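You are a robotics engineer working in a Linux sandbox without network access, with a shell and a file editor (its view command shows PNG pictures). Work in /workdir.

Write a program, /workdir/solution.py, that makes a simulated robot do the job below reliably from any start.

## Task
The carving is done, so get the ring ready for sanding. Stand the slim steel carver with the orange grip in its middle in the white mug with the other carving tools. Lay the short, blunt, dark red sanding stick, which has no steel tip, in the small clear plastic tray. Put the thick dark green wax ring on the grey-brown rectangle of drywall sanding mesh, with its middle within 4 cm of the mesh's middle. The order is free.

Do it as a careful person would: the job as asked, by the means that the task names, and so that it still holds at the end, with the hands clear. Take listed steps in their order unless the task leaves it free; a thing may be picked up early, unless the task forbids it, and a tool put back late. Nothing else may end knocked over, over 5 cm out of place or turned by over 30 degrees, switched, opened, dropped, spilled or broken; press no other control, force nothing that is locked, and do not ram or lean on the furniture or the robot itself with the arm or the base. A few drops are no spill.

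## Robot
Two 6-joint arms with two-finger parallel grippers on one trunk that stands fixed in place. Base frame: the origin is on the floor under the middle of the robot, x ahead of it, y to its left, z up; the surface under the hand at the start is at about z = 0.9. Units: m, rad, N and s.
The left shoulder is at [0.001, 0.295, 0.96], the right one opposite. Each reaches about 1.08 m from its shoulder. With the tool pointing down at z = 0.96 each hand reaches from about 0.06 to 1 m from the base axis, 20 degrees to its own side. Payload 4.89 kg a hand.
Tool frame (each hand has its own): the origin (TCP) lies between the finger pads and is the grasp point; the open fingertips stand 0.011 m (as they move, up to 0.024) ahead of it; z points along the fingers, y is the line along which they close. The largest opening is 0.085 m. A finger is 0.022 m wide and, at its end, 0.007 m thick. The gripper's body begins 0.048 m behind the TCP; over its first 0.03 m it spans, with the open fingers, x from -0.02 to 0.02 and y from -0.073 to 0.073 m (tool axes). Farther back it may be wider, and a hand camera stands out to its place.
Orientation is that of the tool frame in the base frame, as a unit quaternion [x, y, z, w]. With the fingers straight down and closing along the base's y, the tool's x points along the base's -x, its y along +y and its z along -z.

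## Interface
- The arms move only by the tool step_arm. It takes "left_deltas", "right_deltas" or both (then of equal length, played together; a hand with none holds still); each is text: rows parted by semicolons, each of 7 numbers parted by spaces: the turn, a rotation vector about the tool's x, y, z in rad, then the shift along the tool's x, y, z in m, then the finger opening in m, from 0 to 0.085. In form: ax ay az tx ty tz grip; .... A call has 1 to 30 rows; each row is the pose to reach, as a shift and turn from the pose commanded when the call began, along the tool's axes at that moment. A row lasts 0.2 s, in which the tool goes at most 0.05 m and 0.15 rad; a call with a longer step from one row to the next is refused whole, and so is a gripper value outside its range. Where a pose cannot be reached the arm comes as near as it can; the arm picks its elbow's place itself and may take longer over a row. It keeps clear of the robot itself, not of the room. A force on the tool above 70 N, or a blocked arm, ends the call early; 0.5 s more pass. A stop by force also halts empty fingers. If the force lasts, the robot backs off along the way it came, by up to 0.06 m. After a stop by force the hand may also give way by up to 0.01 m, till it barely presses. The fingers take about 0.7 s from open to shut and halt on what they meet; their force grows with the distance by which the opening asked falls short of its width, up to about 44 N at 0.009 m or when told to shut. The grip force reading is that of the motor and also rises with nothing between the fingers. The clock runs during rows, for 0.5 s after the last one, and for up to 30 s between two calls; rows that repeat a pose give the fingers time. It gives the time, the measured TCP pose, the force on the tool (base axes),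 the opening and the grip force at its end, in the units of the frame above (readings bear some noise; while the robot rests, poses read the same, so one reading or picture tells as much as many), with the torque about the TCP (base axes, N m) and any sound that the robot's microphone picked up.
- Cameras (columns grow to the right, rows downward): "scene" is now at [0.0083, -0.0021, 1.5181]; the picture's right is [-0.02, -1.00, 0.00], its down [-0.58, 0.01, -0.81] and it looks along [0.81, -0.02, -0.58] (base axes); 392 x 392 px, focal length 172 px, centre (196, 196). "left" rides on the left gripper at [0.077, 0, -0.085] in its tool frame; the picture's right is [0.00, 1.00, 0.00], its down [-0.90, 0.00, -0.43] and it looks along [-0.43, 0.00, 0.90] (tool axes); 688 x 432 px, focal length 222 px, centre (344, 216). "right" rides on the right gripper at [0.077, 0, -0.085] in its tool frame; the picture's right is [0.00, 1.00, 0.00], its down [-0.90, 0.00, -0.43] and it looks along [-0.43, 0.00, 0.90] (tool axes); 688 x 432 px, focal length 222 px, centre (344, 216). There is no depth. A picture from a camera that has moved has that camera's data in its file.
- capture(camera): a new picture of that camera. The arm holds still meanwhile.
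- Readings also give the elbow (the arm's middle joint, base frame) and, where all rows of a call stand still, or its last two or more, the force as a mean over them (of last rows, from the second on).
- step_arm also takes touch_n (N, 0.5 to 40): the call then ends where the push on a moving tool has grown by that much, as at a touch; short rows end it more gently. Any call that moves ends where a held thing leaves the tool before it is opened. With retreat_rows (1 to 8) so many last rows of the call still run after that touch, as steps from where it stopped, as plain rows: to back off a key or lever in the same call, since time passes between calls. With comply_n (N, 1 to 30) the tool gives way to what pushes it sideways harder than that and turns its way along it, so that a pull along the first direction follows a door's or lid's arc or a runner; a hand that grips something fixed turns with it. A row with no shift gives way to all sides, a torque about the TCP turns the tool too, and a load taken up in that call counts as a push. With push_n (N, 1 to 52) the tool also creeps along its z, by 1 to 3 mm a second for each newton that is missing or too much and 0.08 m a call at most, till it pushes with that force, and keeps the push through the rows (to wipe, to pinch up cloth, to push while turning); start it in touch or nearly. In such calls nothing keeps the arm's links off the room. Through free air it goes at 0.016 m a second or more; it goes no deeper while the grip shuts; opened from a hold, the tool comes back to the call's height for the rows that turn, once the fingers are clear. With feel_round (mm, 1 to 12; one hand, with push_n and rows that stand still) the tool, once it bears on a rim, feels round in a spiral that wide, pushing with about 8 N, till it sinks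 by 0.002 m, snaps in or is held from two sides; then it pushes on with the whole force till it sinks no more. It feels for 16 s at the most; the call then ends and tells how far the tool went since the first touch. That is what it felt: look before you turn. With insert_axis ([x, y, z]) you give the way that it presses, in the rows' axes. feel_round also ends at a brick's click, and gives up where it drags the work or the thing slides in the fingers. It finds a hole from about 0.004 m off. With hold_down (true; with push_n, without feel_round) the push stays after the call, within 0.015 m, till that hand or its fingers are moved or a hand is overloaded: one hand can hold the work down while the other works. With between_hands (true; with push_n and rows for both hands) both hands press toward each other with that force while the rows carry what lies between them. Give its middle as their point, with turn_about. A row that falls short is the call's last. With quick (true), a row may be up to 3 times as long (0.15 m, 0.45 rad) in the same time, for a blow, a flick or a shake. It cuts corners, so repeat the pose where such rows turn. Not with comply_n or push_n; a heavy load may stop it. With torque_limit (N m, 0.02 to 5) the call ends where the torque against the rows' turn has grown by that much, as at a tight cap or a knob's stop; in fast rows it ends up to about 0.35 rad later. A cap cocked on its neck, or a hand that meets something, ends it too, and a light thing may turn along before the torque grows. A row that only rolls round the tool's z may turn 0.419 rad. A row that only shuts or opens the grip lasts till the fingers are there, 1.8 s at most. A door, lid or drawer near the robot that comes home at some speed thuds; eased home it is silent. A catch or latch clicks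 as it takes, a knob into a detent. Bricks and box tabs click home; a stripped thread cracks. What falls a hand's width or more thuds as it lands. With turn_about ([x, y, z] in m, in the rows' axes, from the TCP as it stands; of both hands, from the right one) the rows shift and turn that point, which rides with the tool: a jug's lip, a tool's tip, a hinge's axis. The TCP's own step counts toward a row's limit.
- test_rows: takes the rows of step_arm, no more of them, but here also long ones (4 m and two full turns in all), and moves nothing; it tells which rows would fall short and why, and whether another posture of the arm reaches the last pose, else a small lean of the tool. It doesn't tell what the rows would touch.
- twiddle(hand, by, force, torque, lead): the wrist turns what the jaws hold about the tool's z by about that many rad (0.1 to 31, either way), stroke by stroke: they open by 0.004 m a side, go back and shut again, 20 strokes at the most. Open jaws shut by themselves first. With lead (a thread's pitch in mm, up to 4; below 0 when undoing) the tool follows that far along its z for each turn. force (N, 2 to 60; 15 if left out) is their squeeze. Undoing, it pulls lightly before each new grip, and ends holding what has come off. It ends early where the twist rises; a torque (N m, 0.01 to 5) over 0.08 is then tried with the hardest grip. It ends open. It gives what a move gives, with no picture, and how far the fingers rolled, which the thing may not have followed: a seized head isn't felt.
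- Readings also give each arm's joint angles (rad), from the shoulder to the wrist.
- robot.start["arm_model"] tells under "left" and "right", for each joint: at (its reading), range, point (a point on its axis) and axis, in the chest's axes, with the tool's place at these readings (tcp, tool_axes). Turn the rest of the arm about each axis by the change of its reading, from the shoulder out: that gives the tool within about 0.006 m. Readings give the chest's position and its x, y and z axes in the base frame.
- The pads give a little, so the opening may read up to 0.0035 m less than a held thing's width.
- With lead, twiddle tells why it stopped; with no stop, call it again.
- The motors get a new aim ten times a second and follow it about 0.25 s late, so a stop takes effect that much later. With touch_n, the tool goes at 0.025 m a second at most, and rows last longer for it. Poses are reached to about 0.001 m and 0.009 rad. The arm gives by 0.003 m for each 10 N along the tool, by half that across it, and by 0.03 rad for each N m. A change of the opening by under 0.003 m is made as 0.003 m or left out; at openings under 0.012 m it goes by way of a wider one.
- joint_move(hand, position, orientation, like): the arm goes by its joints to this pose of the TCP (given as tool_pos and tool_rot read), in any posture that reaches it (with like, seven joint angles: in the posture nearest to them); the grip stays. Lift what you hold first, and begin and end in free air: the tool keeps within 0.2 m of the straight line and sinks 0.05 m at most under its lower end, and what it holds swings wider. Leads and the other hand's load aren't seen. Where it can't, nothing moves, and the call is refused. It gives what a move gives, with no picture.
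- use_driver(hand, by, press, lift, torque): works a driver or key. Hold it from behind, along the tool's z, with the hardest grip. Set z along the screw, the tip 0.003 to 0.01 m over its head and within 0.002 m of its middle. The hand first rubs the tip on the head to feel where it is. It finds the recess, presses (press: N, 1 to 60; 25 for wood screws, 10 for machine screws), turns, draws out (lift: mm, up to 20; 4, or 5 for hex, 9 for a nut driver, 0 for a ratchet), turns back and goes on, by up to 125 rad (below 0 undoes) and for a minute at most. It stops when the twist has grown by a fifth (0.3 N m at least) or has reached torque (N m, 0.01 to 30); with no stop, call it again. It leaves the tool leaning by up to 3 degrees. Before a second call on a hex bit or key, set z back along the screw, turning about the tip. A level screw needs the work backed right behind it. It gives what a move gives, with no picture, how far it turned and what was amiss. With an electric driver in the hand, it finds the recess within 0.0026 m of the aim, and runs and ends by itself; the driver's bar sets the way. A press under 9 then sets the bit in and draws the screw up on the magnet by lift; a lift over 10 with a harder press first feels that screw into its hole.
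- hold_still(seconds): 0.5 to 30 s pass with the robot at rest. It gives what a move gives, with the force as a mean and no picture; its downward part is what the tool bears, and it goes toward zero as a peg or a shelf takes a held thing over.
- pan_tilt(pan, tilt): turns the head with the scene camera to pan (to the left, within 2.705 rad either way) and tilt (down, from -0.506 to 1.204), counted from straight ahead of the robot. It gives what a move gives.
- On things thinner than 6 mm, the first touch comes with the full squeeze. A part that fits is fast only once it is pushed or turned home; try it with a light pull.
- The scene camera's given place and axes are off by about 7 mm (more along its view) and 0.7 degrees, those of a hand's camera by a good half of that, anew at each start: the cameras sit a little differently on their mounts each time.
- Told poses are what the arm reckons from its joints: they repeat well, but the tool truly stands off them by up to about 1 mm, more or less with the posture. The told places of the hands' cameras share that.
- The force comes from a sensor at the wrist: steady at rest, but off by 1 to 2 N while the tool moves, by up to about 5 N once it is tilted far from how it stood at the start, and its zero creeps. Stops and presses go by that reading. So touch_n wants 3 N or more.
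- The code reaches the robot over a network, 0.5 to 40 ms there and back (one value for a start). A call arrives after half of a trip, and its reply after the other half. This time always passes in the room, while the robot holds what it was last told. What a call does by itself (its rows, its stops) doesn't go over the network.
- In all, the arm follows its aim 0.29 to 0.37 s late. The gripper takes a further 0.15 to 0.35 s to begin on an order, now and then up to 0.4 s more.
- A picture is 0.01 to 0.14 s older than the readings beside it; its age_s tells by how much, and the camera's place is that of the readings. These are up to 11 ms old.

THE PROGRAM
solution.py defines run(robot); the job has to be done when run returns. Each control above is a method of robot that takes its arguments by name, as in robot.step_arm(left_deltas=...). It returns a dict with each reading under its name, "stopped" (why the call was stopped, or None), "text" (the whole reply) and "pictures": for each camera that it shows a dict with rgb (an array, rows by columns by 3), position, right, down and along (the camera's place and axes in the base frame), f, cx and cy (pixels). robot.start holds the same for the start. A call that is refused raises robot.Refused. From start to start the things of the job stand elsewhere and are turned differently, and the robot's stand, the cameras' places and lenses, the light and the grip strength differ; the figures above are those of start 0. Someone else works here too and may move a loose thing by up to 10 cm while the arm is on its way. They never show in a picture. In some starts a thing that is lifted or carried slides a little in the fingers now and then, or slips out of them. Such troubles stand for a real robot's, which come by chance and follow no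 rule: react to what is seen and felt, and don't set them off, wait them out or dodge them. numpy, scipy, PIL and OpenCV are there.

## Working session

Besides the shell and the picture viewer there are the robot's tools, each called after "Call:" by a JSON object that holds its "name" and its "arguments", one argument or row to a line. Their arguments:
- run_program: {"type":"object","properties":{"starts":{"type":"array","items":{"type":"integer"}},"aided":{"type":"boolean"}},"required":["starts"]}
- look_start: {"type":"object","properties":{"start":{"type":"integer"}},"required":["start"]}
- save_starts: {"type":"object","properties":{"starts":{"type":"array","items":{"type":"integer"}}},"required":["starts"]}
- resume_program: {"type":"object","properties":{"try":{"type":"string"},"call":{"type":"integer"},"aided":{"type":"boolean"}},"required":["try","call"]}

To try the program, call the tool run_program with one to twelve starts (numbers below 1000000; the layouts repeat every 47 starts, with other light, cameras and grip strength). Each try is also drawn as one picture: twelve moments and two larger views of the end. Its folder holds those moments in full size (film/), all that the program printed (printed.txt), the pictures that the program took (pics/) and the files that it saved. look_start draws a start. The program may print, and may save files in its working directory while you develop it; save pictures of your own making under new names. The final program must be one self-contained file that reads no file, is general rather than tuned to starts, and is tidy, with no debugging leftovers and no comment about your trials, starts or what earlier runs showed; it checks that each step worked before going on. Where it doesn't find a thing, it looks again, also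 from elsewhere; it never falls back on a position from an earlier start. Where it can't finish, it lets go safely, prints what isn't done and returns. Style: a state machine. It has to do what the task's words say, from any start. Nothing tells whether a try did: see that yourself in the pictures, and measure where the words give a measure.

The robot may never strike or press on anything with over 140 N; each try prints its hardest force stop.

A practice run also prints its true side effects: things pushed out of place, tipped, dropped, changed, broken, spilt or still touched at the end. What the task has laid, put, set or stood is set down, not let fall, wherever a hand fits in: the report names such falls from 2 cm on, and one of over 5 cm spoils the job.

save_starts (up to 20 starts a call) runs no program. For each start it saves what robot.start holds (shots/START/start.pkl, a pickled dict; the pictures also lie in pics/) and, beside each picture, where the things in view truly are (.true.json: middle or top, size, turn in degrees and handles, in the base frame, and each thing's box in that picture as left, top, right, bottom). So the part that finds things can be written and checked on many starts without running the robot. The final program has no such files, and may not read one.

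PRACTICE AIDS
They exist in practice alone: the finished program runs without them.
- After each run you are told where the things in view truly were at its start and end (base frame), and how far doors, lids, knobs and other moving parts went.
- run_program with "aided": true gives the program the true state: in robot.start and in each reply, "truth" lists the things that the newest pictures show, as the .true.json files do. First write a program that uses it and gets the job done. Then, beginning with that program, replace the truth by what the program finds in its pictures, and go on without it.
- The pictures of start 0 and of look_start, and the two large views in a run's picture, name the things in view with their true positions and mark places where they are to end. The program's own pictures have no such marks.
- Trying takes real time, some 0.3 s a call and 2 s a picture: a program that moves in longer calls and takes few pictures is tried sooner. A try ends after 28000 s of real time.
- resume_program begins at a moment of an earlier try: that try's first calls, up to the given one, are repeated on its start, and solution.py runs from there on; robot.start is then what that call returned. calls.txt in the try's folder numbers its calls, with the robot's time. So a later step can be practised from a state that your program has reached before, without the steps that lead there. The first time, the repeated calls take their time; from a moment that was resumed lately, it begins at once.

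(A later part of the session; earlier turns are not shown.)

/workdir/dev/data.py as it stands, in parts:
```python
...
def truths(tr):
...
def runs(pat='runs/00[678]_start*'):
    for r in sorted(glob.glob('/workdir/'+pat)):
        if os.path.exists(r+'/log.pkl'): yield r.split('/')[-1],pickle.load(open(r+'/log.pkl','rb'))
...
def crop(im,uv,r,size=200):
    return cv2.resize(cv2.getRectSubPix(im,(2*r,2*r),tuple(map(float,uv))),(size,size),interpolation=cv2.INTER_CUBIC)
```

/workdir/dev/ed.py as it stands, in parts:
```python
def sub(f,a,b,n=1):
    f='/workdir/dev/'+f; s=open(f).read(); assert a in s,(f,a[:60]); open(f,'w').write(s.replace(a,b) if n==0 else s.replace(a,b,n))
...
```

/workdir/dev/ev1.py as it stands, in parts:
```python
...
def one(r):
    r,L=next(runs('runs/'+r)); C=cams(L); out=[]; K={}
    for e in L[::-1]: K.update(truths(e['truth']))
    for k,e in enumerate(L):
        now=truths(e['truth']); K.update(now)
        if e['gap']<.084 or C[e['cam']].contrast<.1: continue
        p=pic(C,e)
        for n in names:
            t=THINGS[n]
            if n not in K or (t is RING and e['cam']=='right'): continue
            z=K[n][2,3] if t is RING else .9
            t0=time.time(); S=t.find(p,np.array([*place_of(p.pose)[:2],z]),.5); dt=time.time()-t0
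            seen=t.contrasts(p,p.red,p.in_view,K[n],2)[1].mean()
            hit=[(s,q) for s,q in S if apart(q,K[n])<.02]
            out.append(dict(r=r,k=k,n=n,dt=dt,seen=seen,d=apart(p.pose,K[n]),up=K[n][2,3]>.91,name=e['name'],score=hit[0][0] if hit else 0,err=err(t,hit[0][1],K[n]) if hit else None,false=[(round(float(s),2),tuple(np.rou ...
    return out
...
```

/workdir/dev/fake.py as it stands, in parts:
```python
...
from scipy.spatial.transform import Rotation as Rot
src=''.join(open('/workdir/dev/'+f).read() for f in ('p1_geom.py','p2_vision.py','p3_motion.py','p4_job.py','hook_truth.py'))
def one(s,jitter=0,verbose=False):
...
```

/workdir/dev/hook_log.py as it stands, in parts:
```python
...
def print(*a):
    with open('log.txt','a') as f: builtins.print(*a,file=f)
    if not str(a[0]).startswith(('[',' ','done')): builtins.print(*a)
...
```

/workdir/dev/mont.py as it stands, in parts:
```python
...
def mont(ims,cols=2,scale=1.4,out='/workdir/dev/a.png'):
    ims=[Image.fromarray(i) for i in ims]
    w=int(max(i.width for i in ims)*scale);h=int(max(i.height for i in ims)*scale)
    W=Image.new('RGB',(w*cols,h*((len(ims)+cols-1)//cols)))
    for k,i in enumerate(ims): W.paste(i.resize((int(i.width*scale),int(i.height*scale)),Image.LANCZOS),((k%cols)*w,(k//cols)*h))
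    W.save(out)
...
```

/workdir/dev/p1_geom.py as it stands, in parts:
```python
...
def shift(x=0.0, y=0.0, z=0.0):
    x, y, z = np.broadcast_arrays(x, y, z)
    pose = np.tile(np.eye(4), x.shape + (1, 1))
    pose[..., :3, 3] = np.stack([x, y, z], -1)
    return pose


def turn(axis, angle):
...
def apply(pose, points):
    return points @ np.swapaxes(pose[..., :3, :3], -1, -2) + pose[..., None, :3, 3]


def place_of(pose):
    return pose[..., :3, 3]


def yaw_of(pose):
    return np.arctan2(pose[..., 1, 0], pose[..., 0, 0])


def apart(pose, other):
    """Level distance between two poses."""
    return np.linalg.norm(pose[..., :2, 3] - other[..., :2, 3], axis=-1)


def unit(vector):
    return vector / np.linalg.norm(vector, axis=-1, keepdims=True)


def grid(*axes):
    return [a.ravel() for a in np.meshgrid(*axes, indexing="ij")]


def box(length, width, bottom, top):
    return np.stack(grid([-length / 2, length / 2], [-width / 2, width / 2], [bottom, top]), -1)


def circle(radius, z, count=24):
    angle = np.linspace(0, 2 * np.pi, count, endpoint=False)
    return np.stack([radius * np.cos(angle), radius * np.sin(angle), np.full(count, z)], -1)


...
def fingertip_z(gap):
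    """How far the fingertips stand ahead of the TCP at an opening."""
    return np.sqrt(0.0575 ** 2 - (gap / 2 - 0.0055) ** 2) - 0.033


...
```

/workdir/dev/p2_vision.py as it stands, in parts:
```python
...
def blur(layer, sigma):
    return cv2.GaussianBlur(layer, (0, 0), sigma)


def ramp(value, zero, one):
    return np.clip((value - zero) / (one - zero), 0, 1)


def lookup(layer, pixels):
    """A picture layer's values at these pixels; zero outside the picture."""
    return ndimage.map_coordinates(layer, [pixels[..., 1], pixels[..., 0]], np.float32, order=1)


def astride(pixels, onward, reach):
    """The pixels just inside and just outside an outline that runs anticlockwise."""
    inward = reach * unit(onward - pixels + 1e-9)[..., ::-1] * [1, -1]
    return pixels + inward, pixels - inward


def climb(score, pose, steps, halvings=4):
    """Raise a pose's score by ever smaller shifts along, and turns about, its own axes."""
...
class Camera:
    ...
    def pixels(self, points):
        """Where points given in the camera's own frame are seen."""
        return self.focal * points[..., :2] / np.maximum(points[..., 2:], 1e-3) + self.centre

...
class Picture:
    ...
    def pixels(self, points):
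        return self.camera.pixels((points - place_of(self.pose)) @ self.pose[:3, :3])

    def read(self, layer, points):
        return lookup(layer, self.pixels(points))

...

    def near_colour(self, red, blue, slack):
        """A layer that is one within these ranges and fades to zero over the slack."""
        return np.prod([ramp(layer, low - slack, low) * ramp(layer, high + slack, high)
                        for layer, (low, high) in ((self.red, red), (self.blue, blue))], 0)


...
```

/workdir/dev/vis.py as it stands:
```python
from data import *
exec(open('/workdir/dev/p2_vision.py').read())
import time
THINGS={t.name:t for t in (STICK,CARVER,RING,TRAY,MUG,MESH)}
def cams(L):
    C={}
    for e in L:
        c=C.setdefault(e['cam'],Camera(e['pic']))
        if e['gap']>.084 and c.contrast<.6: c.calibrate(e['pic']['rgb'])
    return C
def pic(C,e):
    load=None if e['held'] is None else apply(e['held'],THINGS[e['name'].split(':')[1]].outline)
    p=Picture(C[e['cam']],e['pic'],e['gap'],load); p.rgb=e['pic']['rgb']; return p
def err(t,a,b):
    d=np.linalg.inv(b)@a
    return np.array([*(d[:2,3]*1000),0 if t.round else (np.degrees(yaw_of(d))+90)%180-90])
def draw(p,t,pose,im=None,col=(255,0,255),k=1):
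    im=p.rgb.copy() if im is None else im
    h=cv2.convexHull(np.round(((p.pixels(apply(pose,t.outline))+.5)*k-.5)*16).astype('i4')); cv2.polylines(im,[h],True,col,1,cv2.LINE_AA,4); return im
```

View /workdir/dev/a.png

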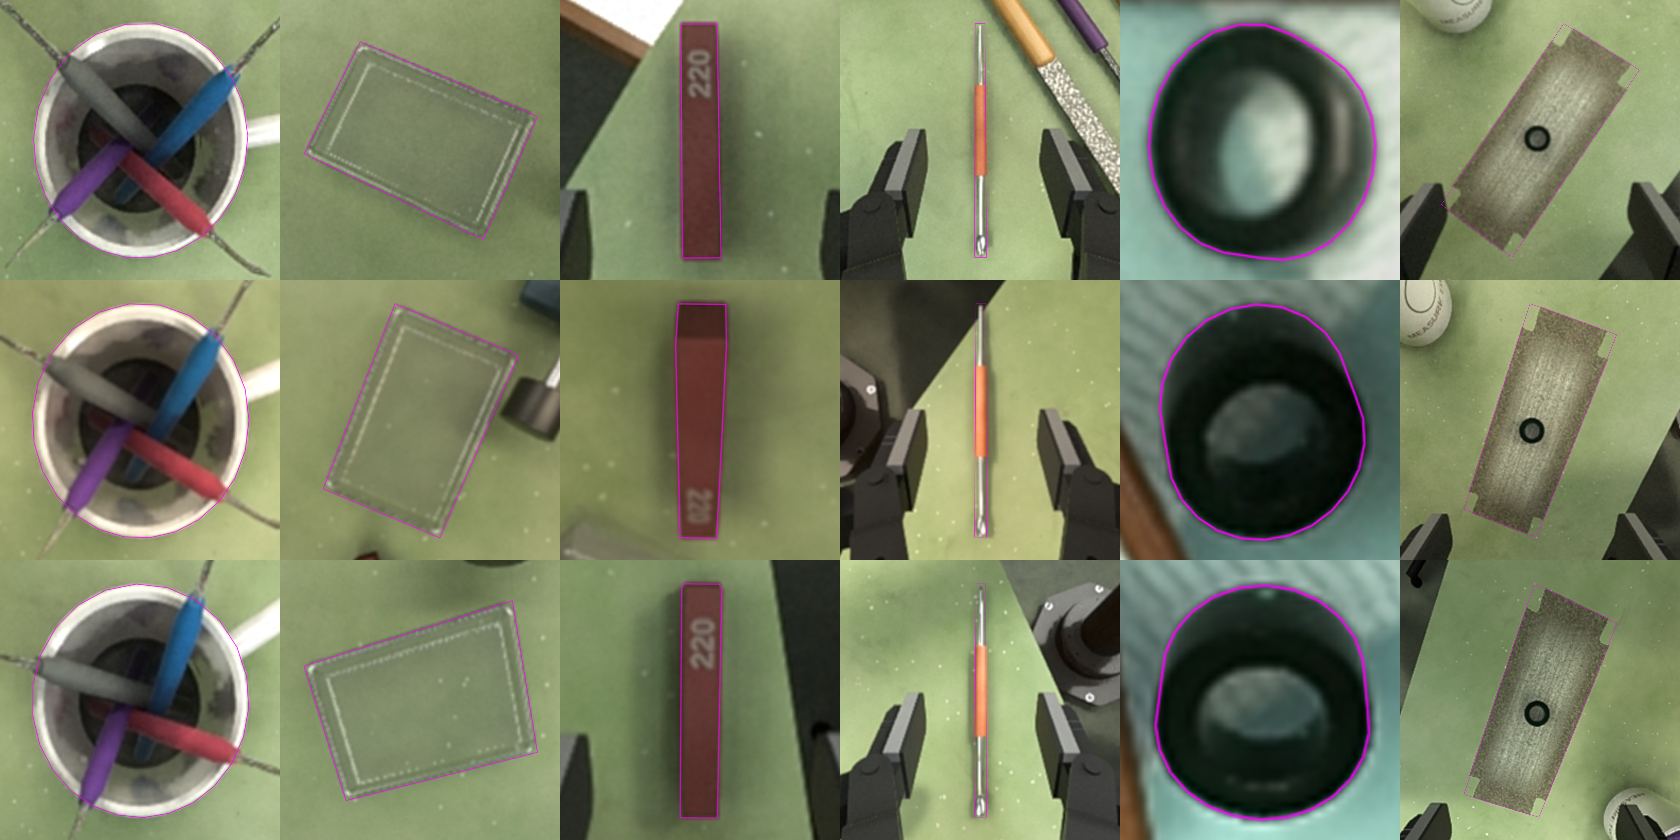

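```bash
cd /workdir/dev; mkdir -p old; cp p3_motion.py p4_job.py hook_log.py hook_truth.py fake.py old/; python3 - <<'EOF'
from ed import *
s=open('p2_vision.py').read(); i=s.index('    def near_colour')
open('p2_vision.py','w').write(s[:i]+'''    def coloured(self, red, blue, slack, light=(-9, 9)):
        """A layer that is one within these ranges and fades to zero outside them."""
        ranges = (self.red, *red, slack), (self.blue, *blue, slack), (self.light, *light, 0.25)
        return np.prod([ramp(layer, low - fade, low) * ramp(layer, high + fade, high)
                        for layer, low, high, fade in ranges], 0)

    @cached_property
    def bench(self):
        """A layer that is one on the bare bench top."""
        return self.coloured((-0.1, 0.06), (-0.12, 0.1), 0.03, (-0.8, 9))

    @cached_property
    def ground(self):
        """A layer that is one on the bench top, also where mesh or clear plastic lies on it."""
        return self.coloured((-0.22, 0.16), (-0.12, 0.19), 0.03, (-0.9, 9))


# -------------------------------------------------------------------------------------- things
# A thing's frame has its origin on the support under its middle, and x along its length.

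class Shape:
    """An upright block or, without a width, a cylinder, whose outline is fitted to pictures."""

    def __init__(self, length, width=None, bottom=0.0, top=0.0, wall=0.0):
        self.round = width is None
        self.length, self.width, self.bottom, self.top = length, width or length, bottom, top
        if self.round:
            self.corners = np.vstack([circle(length / 2, bottom), circle(length / 2, top)])
            self.rim, self.normals = circle(length / 2, 0, 32), circle(1, 0, 32)
            self.face = self.core = circle((length - wall) / 2, top, 16)
        else:
            self.corners = box(length, width, bottom, top)
            sides = turn("z", np.arange(4) * np.pi / 2)
            square = apply(sides, np.linspace([1, -0.65, 0], [1, 0.65, 0], 8)).reshape(-1, 3)
            self.rim = square * [length / 2, width / 2, 0]
            self.normals = np.repeat(sides[:, :3, 0], 8, 0)
            self.face = np.stack(grid(np.linspace(-0.38, 0.38, 7) * length,
                                      np.linspace(-0.27, 0.27, 3) * width, (bottom + top) / 2), -1)
            self.core = self.face.mean(0, keepdims=True)

    def probes(self, picture, poses, reach):
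        """Pixels just inside and just outside the outline."""
        points = apply(poses, self.rim)
        normals, up = self.normals @ np.swapaxes(poses[..., :3, :3], -1, -2), poses[..., None, :3, 2]
        facing = ((place_of(picture.pose) - points) * normals).sum(-1, keepdims=True) > 0
        points = points + np.where(facing, self.bottom, self.top) * up
        return astride(picture.pixels(points),
                       picture.pixels(points + 1e-3 * np.cross(up, normals)), reach)

    def contrasts(self, look, poses, reach):
        """The step in tone at each point of the outline, and whether that point is in view."""
        inside, outside = self.probes(look.picture, poses, reach)
        return (np.tanh(lookup(look.tone, inside) - lookup(look.tone, outside)),
                lookup(look.in_view, inside) * lookup(look.in_view, outside))

    def fit(self, look, poses, reach):
        steps, seen = self.contrasts(look, poses, reach)
        return ((steps - 0.1) * seen).mean(-1)

    def guesses(self, look, near, within):
        """The few poses on a grid round a place that fit best."""
        x, y = grid(*[np.arange(-within, within, min(self.width / 4, self.length / 14))] * 2)
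        spots = np.column_stack([x, y, np.zeros_like(x)])[np.hypot(x, y) < within] + near
        colour = partial(look.picture.read, look.colour * look.in_view)
        spots = spots[colour(spots[:, None] + self.core).mean(-1) > 0.3]
        yaws = [0] if self.round else np.radians(np.arange(0, 180, 7.5))
        poses = (shift(*spots.T)[:, None] @ turn("z", yaws)).reshape(-1, 4, 4)
        poses = poses[colour(apply(poses, self.face[::2])).mean(-1) > 0.3]
        fits = np.concatenate([self.fit(look, part, 3) * colour(apply(part, self.face)).mean(-1)
                               for part in np.array_split(poses, len(poses) // 4000 + 1)])
        for _ in range(6):
            if len(poses):
                best = poses[fits.argmax()]
                yield best
                others = apart(poses, best) > self.length / 3
                poses, fits = poses[others], fits[others]

    def settle(self, look, pose):
        """The pose nearby that fits best."""
        for reach, step in ((self.length * 30 + 1, self.length / 25), (1.2, 0.001)):
            steps = [step, step, 0, 0, 0, 0 if self.round else 2 * step / self.length]
            pose = climb(partial(self.fit, look, reach=reach), pose, steps, halvings=2)
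        return pose

    def judge(self, look, pose):
        """A sighting, scored by all sides of the outline, the colour within and the ground round."""
        steps, seen = self.contrasts(look, pose, 3)
        found, seen = (ramp(steps, 0.1, 0.45) * seen).reshape(4, -1), seen.reshape(4, -1)
        outline = (found.sum() / (seen.sum() + 1e-6)
                   * np.sqrt(((found.sum(1) + 1.5) / (seen.sum(1) + 1.5)).min()))
        colour = look.share(look.colour, look.picture.pixels(apply(pose, self.face)))
        ground = look.share(look.ground, self.probes(look.picture, pose, 5)[1])
        return Sighting(outline * ramp(colour, 0.1, 0.7) * ramp(ground, 0.1, 0.6), seen.mean(), pose)


class Sighting(NamedTuple):
    score: float        # from 0 to 1
    seen: float         # the share of the outline that is in view
    pose: np.ndarray

    @property
    def weight(self):
        return self.score * ramp(self.seen, 0.3, 0.85)


class Look(NamedTuple):
    """The layers of a picture by which one thing is known."""

    picture: Picture
    in_view: np.ndarray
    colour: np.ndarray      # one where the colour is the thing's
    tone: np.ndarray        # steps up by about one from outside its outline to inside
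    ground: np.ndarray      # one on what it may lie on

    def share(self, layer, pixels):
        """A layer's mean over those of the pixels that are in view."""
        seen = lookup(self.in_view, pixels)
        return (lookup(layer, pixels) * seen).sum() / (seen.sum() + 1e-6)


class Thing:
    name = None
    shapes = ()         # one for each way in which it may lie

    def layers(self, picture):
        """The colour, tone and ground of its Look."""
        raise NotImplementedError

    def likeness(self, look, pose):
        """From 0 to 1, by whatever else tells it from things of its size and colour."""
        return 1.0

    @property
    def outline(self):
        return self.shapes[0].corners

    def edge_points(self):
        """Points along its sides, for keeping clear of it."""
        top = self.outline[self.outline[:, 2] == self.outline[:, 2].max()]
        top = top[np.argsort(np.arctan2(top[:, 1], top[:, 0]))]
        edge = np.linspace(top, np.roll(top, 1, 0), 96 // len(top)).reshape(-1, 3)
        return np.vstack([edge * [1, 1, share] for share in (0.4, 0.7, 1)])

    def change(self, old, new):
        """The least move that takes the thing from one pose to another."""
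        spin = (yaw_of(new) - yaw_of(old) + np.pi / 2) % np.pi - np.pi / 2
        return shift(*place_of(new)) @ turn("z", spin) @ shift(*-place_of(old))

    def find(self, picture, near, within):
        """Its sightings round a place, the weightiest first."""
        look = Look(picture, picture.in_view, *self.layers(picture))
        sightings = [shape.judge(look, shape.settle(look, guess))
                     for shape in self.shapes for guess in shape.guesses(look, near, within)]
        return sorted((s._replace(score=s.score * self.likeness(look, s.pose)) for s in sightings),
                      key=lambda s: -s.weight)

    def confirm(self, picture, pose):
        """Its sighting at about this pose, where the hand may hide much of it."""
        look = Look(picture, picture.in_view, *self.layers(picture))
        return max((shape.judge(look, shape.settle(look, pose)) for shape in self.shapes),
                   key=lambda s: s.score)

    def between_fingers(self, held):
        """Its pose in the tool frame once the closing fingers have centred and squared it."""
        middle = self.outline.mean(0)
        up = unit(held[:3, 2] * [1, 0, 1])
        pose = shift(*apply(held, middle[None])[0] * [1, 0, 1])
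        pose[:3, :3] = np.column_stack([np.cross([0, 1, 0], up), [0, 1, 0], up])
        return pose @ shift(*-middle)

    def in_hand(self, picture, held):
        """Its pose in the tool frame, after the least slide from held that fits the picture."""
        look = Look(picture, picture.past_hand, *self.layers(picture))
        shape = min(self.shapes, key=lambda shape: abs(shape.width - picture.gap))
        pads = shift(z=fingertip_z(picture.gap) - 0.005)
        pivot = shift(*place_of(np.linalg.inv(held) @ pads))

        def score(slides, reach):
            poses = picture.tool @ held @ pivot @ slides @ np.linalg.inv(pivot)
            size = np.linalg.norm([slides[:, 0, 3], 2 * slides[:, 2, 3], 0.04 * slides[:, 0, 2]], axis=0)
            return shape.fit(look, poses, reach) - 5 * size

        x, z, pitch = grid(np.arange(-0.024, 0.025, 0.002), np.arange(-0.008, 0.005, 0.002),
                           0 if shape.round else np.arange(-0.7, 0.71, 0.07))
        slides = shift(x, 0, z) @ turn("y", pitch)
        slide = climb(partial(score, reach=1.5), slides[score(slides, 4).argmax()],
                      [0.001, 0.0005, 0.001, 0, 0 if shape.round else 0.03, 0], halvings=2)
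        return held @ pivot @ slide @ np.linalg.inv(pivot)


class Stick(Thing):
    name = "sanding stick"
    shapes = Shape(0.073, 0.0117, top=0.016), Shape(0.073, 0.0157, top=0.012)

    def layers(self, picture):
        return (picture.coloured((0.45, 0.73), (0.14, 0.33), 0.08, (-9, -0.65)),
                picture.red / 0.5, picture.ground)


class Carver(Thing):
    """Known by its grip."""

    name = "carver"
    shapes = (Shape(0.06, 0.0078, bottom=0.002, top=0.005),)
    outline = box(0.151, 0.007, 0, 0.007)

    def layers(self, picture):
        return (picture.coloured((0.42, 0.75), (-0.08, 0.07), 0.06), picture.red / 0.45,
                picture.ground)


class Tray(Thing):
    """Known by the bench looking a little greyer through it."""

    name = "tray"
    shapes = (Shape(0.0897, 0.0595, top=0.02),)
    FLOOR = 0.003

    def layers(self, picture):
        grey = blur(picture.blue, 0.7)
        grey -= blur(grey * picture.bench, 30) / (blur(picture.bench, 30) + 1e-6)
        colour = picture.coloured((-0.04, 0.7), (-0.03, 0.38), 0.03, (-1.4, 9)) * ramp(grey, 0, 0.03)
        return colour, np.clip(grey, -0.06, 0.16) / 0.08, picture.bench

    def likeness(self, look, pose):
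        clear = look.picture.coloured((-0.05, 0.07), (-0.03, 0.17), 0.02, (-0.7, 9))
        face = look.picture.pixels(apply(pose, self.shapes[0].face))
        return ramp(look.share(clear, face), 0.05, 0.35)


class Mug(Thing):
    name = "mug"
    RADIUS, BORE, HEIGHT, FLOOR = 0.04, 0.036, 0.096, 0.005
    shapes = (Shape(0.082, top=HEIGHT, wall=0.006),)

    def layers(self, picture):
        return (picture.coloured((0.04, 0.16), (0.2, 0.4), 0.04, (-0.25, 9)),
                np.minimum(picture.blue, 0.3) / 0.17, picture.bench)

    def tools(self, picture, pose):
        """Points, in the mug's frame, on the tools that lean wherever the rim is not white."""
        rim = circle((self.RADIUS + self.BORE) / 2, self.HEIGHT, 120)
        white = self.layers(picture)[0] * picture.in_view
        light = picture.read(picture.light, apply(pose, rim))
        taken = ((picture.read(white, apply(pose, rim)) < 0.3)
                 | (light < ndimage.median_filter(light, 25, mode="wrap") - 0.25))
        tops = rim[taken] * [0.8, 0.8, 1]
        feet = rim[taken] * [-0.8, -0.8, 0] + [0, 0, self.FLOOR]
        shafts = np.linspace(feet, tops + 0.49 * (tops - feet), 50)
        grips = shafts[12:38, :, None] + circle(0.003, 0, 6)
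        return np.vstack([shafts.reshape(-1, 3), grips.reshape(-1, 3)])


class Mesh(Thing):
    name = "mesh"
    shapes = (Shape(0.229, 0.092),)

    def layers(self, picture):
        return (picture.coloured((0.05, 0.16), (0.03, 0.23), 0.03, (-0.9, 9)),
                np.clip(blur(picture.red, 0.8), -0.05, 0.2) / 0.1, picture.bench)


class Ring(Thing):
    name = "ring"
    shapes = (Shape(0.0258, top=0.012, wall=0.004),)

    def layers(self, picture):
        green = picture.coloured((-1.5, -0.2), (-0.3, 0.3), 0.12, (-9, -0.9))
        glint = picture.coloured((-0.3, 0.12), (0, 0.38), 0.05)
        return (np.maximum(green, 0.55 * glint), -np.sqrt(np.exp(picture.light)) / 0.3,
                picture.coloured((-0.25, 0.17), (-0.12, 0.4), 0.05, (-0.9, 9)))

    def likeness(self, look, pose):
        """The ground shows through its hole."""
        hole = look.picture.pixels(apply(pose, circle(0.003, 0.006, 8)))
        return ramp(look.share(look.ground, hole), 0, 0.5)

    def neighbours(self, pictures, pose):
        """Points on the brown or red things that all the pictures show next to it."""
        points = apply(pose, np.stack(grid(*[np.arange(-0.07, 0.07, 0.001)] * 2, 0.004), -1))
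        brown = [picture.read(ramp(picture.red, 0.1, 0.4) + 1 - picture.in_view, points) > 0.5
                 for picture in pictures]
        points = points[np.all(brown, 0)]
        return np.vstack([points, points + [0, 0, 0.003]])


STICK, CARVER, RING, TRAY, MUG, MESH = THINGS = Stick(), Carver(), Ring(), Tray(), Mug(), Mesh()
''')
sub('p1_geom.py','partial\n','partial\nfrom typing import NamedTuple\n')
sub('vis.py','t.round','t.shapes[0].round')
sub('ev1.py',"S=t.find(p,np.array([*place_of(p.pose)[:2],z]),.5)","S=[(s.weight,s.pose) for s in t.find(p,np.array([*place_of(p.pose)[:2],z]),.5) if s.weight>.3]")
sub('ev1.py',"t.contrasts(p,p.red,p.in_view,K[n],2)","t.shapes[0].contrasts(Look(p,p.in_view,p.red,p.red,p.red),K[n],2)")
sub('ev1.py',"tolist()))","tolist()),round(float(apart(q,p.pose)),2))")
EOF
export OMP_NUM_THREADS=1; time python3 ev1.py '00[78]_start*'
```

```text
== sanding stick time [0.06 0.19]
  0.12 39 / 39 score [0.96 1.   1.  ] err rms [1.22 1.08 0.54] max [2.66 2.8  0.89] miss []
  0.25 27 / 27 score [0.99 1.   1.  ] err rms [1.91 1.78 1.15] max [4.56 5.19 3.58] miss []
  0.45 27 / 27 score [0.45 0.55 1.  ] err rms [6.5  3.86 2.1 ] max [17.3  11.6   7.29] miss []
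  false 9 [((0.56, (0.01, 0.09), 0.08), '8_43', 3), ((0.53, (0.04, 0.29), 0.3), '8_1', 4), ((0.42, (0.06, 0.13), 0.15), '7_34', 4), ((0.42, (0.03, 0.32), 0.36), '7_12', 2), ((0.42, (-0.07, 0.23), 0.26), '7_28', 2), ((0.39, (0.21, 0.12), 0.25), '7_34', 15), ((0.39, (-0.07, 0.23), 0.26), '8_28', 2), ((0.36, (0.18, -0.11), 0.38), '7_12', 21)]
== carver time [0.07 0.2 ]
  0.12 22 / 22 score [1. 1. 1.] err rms [0.97 0.95 0.45] max [2.23 2.77 1.11] miss []
  0.25 11 / 11 score [1. 1. 1.] err rms [1.24 1.4  0.5 ] max [2.72 2.82 0.85] miss []
  0.45 15 / 15 score [0.86 0.92 1.  ] err rms [3.78 3.08 1.39] max [9.08 6.01 3.  ] miss []
  false 16 [((0.53, (0.17, 0.41), 0.34), '7_34', 6), ((0.5, (0.14, 0.27), 0.44), '7_3', 0), ((0.49, (0.08, 0.28), 0.44), '8_1', 0), ((0.48, (0.16, 0.42), 0.36), '8_14', 3), ((0.42, (0.16, 0.41), 0.43), '8_14', 4), ((0.41, (0.17, 0.41), 0.31), '8_39', 3), ((0.39, (0.17, 0.41), 0.45), '8_35', 15), ((0.39, (0.16, 0.41), 0.45), '8_5', 15)]
== ring time [0.86 1.24]
  0.12 57 / 59 score [0.31 0.61 1.  ] err rms [2.14 1.23 0.  ] max [7.72 5.57 0.  ] miss [('7_23', 23), ('7_3', 29)]
  0.25 4 / 5 score [0.47 0.48 0.62] err rms [1.27 1.05 0.  ] max [1.7  1.51 0.  ] miss [('7_28', 20)]
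  0.45 6 / 10 score [0.39 0.41 0.46] err rms [ 2.3  12.26  0.  ] max [ 4.03 14.7   0.  ] miss [('7_24', 0), ('7_28', 0), ('7_9', 0), ('8_28', 0)]
  false 48 [((0.71, (0.36, 0.3), 0.48), '7_28', 19), ((0.6, (0.02, 0.68), 0.26), '8_14', 0), ((0.59, (0.39, 0.32), 0.46), '7_28', 22), ((0.58, (0.52, 0.44), 0.48), '7_24', 22), ((0.58, (0.36, 0.31), 0.47), '7_24', 19), ((0.55, (0.55, 0.46), 0.5), '7_23', 20), ((0.55, (0.55, 0.46), 0.5), '7_23', 17), ((0.54, (0.54, 0.42), 0.48), '7_23', 22)]
== tray time [0.86 1.72]
  0.12 29 / 32 score [0.39 1.   1.  ] err rms [1.55 0.91 0.48] max [5.16 2.29 1.  ] miss [('7_9', 5), ('8_19', 5), ('8_5', 5)]
  0.25 17 / 20 score [0.33 0.56 0.99] err rms [2.29 2.14 1.73] max [3.89 4.19 5.06] miss [('7_14', 4), ('7_34', 6), ('8_14', 4)]
  0.45 30 / 31 score [0.4  0.46 0.89] err rms [4.77 3.35 2.76] max [11.05  7.01  9.94] miss [('8_28', 21)]
  false 35 [((0.62, (-0.11, 0.12), 0.23), '7_9', 11), ((0.54, (0.29, 0.13), 0.31), '8_43', 3), ((0.53, (-0.0, 0.19), 0.31), '7_12', 10), ((0.52, (-0.16, -0.35), 0.43), '8_1', 1), ((0.47, (-0.02, 0.19), 0.19), '8_14', 4), ((0.47, (-0.05, 0.2), 0.26), '7_28', 2), ((0.46, (-0.04, 0.2), 0.24), '7_12', 2), ((0.45, (-0.06, 0.2), 0.26), '8_28', 2)]
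== mug time [0.05 0.13]
  0.12 32 / 32 score [0.8  0.83 0.89] err rms [0.72 1.14 0.  ] max [1.69 2.48 0.  ] miss []
  0.25 12 / 16 score [0.32 0.43 0.55] err rms [2.   2.25 0.  ] max [3.78 4.51 0.  ] miss [('7_12', 5), ('7_28', 3), ('8_28', 3), ('8_5', 10)]
  0.45 2 / 7 score [0.38 0.39 0.41] err rms [6.48 2.23 0.  ] max [7.57 3.16 0.  ] miss [('7_24', 2), ('7_28', 2), ('8_28', 2), ('8_35', 2), ('8_5', 2)]
  false 3 [((0.31, (0.41, 0.76), 0.52), '7_3', 0), ((0.31, (0.38, 0.77), 0.3), '7_28', 19), ((0.31, (-0.15, -0.41), 0.47), '7_9', 1)]
== mesh time [0.08 0.17]
  0.12 12 / 12 score [0.86 0.98 1.  ] err rms [1.05 1.14 1.95] max [2.22 1.7  6.19] miss []
  0.25 35 / 35 score [0.91 0.99 1.  ] err rms [1.59 1.51 0.49] max [3.62 4.38 1.21] miss []
  0.45 2 / 3 score [1. 1. 1.] err rms [0.18 2.53 0.55] max [0.25 2.64 0.61] miss [('7_12', 10)]
  false 27 [((0.5, (0.08, -0.02), 0.32), '8_43', 2), ((0.47, (-0.03, 0.19), 0.32), '7_12', 10), ((0.46, (0.08, -0.03), 0.38), '7_12', 2), ((0.46, (0.07, -0.03), 0.37), '7_9', 2), ((0.45, (0.28, 0.56), 0.2), '7_24', 20), ((0.44, (0.27, 0.56), 0.49), '7_23', 0), ((0.43, (0.28, 0.56), 0.1), '7_28', 32), ((0.42, (0.08, -0.02), 0.39), '8_19', 2)]
real	2m35.890s
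user	4m39.985s
sys	0m13.869s
```

```bash
cd /workdir/dev; cat > why.py <<'EOF'
"""why.py thing run:k ... : layers round the true pose"""
from vis import *
t=[v for k,v in THINGS.items() if sys.argv[1] in k][0]; ims=[]
for a in sys.argv[2:]:
    r,k=a.split(':'); n,s=r.split('_'); r,L=next(runs(f'runs/{int(n):03d}_start{s}')); e=L[int(k)]; p=pic(cams(L),e)
    K={}
    for x in L[::-1]+L[:int(k)+1]: K.update(truths(x['truth']))
    T=K[t.name]
    look=Look(p,p.in_view,*t.layers(p)); sh=t.shapes[0]; q=sh.settle(look,T); st,seen=sh.contrasts(look,q,3)
    face=p.pixels(apply(q,sh.face))
    print(a,err(t,q,T),'judge',np.array(sh.judge(look,q)[:2]),'like',round(float(t.likeness(look,q)),2),'steps',st.reshape(4,-1).mean(1),'col',round(float(look.share(look.colour,face)),2),'gr',round(float(look.share(look.ground,sh.probes(p,q,5)[1])),2),'rbl',np.array([np.median(lookup(l,face)) for l in (p.red,p.blue,p.light)]))
    uv=p.pixels(apply(q,t.outline)); c=(uv.max(0)+uv.min(0))/2; R=int(np.ptp(uv,axis=0).max()*.8)
    g=lambda l:np.repeat(np.clip(l*255,0,255).astype('u1')[...,None],3,-1)
    ims+=[crop(i,c,R,200) for i in (p.rgb,g(look.colour),g(.5+(look.tone-np.median(lookup(look.tone,face)))*.35),g(look.ground))]
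mont(ims,8,1)
EOF
python3 why.py tray 7_9:5 8_19:5 8_5:5 8_14:4 7_34:6 8_28:21
```

```text
7_9:5 [-0.25  0.55 -0.32] judge [1. 1.] like 1.0 steps [0.94 0.97 0.77 0.84] col 0.84 gr 1.0 rbl [ 0.    0.08 -0.21]
8_19:5 [-0.9   0.69  0.32] judge [1. 1.] like 1.0 steps [0.87 0.89 0.77 0.9 ] col 0.75 gr 0.96 rbl [ 0.01  0.05 -0.17]
8_5:5 [-0.9   0.25  0.  ] judge [0.82 1.  ] like 1.0 steps [0.91 0.94 0.93 0.78] col 0.59 gr 1.0 rbl [-0.    0.04 -0.17]
8_14:4 [0.61 3.19 0.32] judge [0.21 1.  ] like 1.0 steps [ 0.11 -0.06  0.72  0.95] col 0.91 gr 1.0 rbl [ 0.03  0.09 -0.1 ]
7_34:6 [ 1.47 -4.11  2.87] judge [0.32 1.  ] like 1.0 steps [0.08 0.91 0.85 0.42] col 0.99 gr 1.0 rbl [ 0.07  0.07 -0.11]
8_28:21 [-1.26  2.5   0.26] judge [0.36 1.  ] like 1.0 steps [0.32 0.08 0.89 0.83] col 0.74 gr 1.0 rbl [ 0.47  0.15 -0.89]
```

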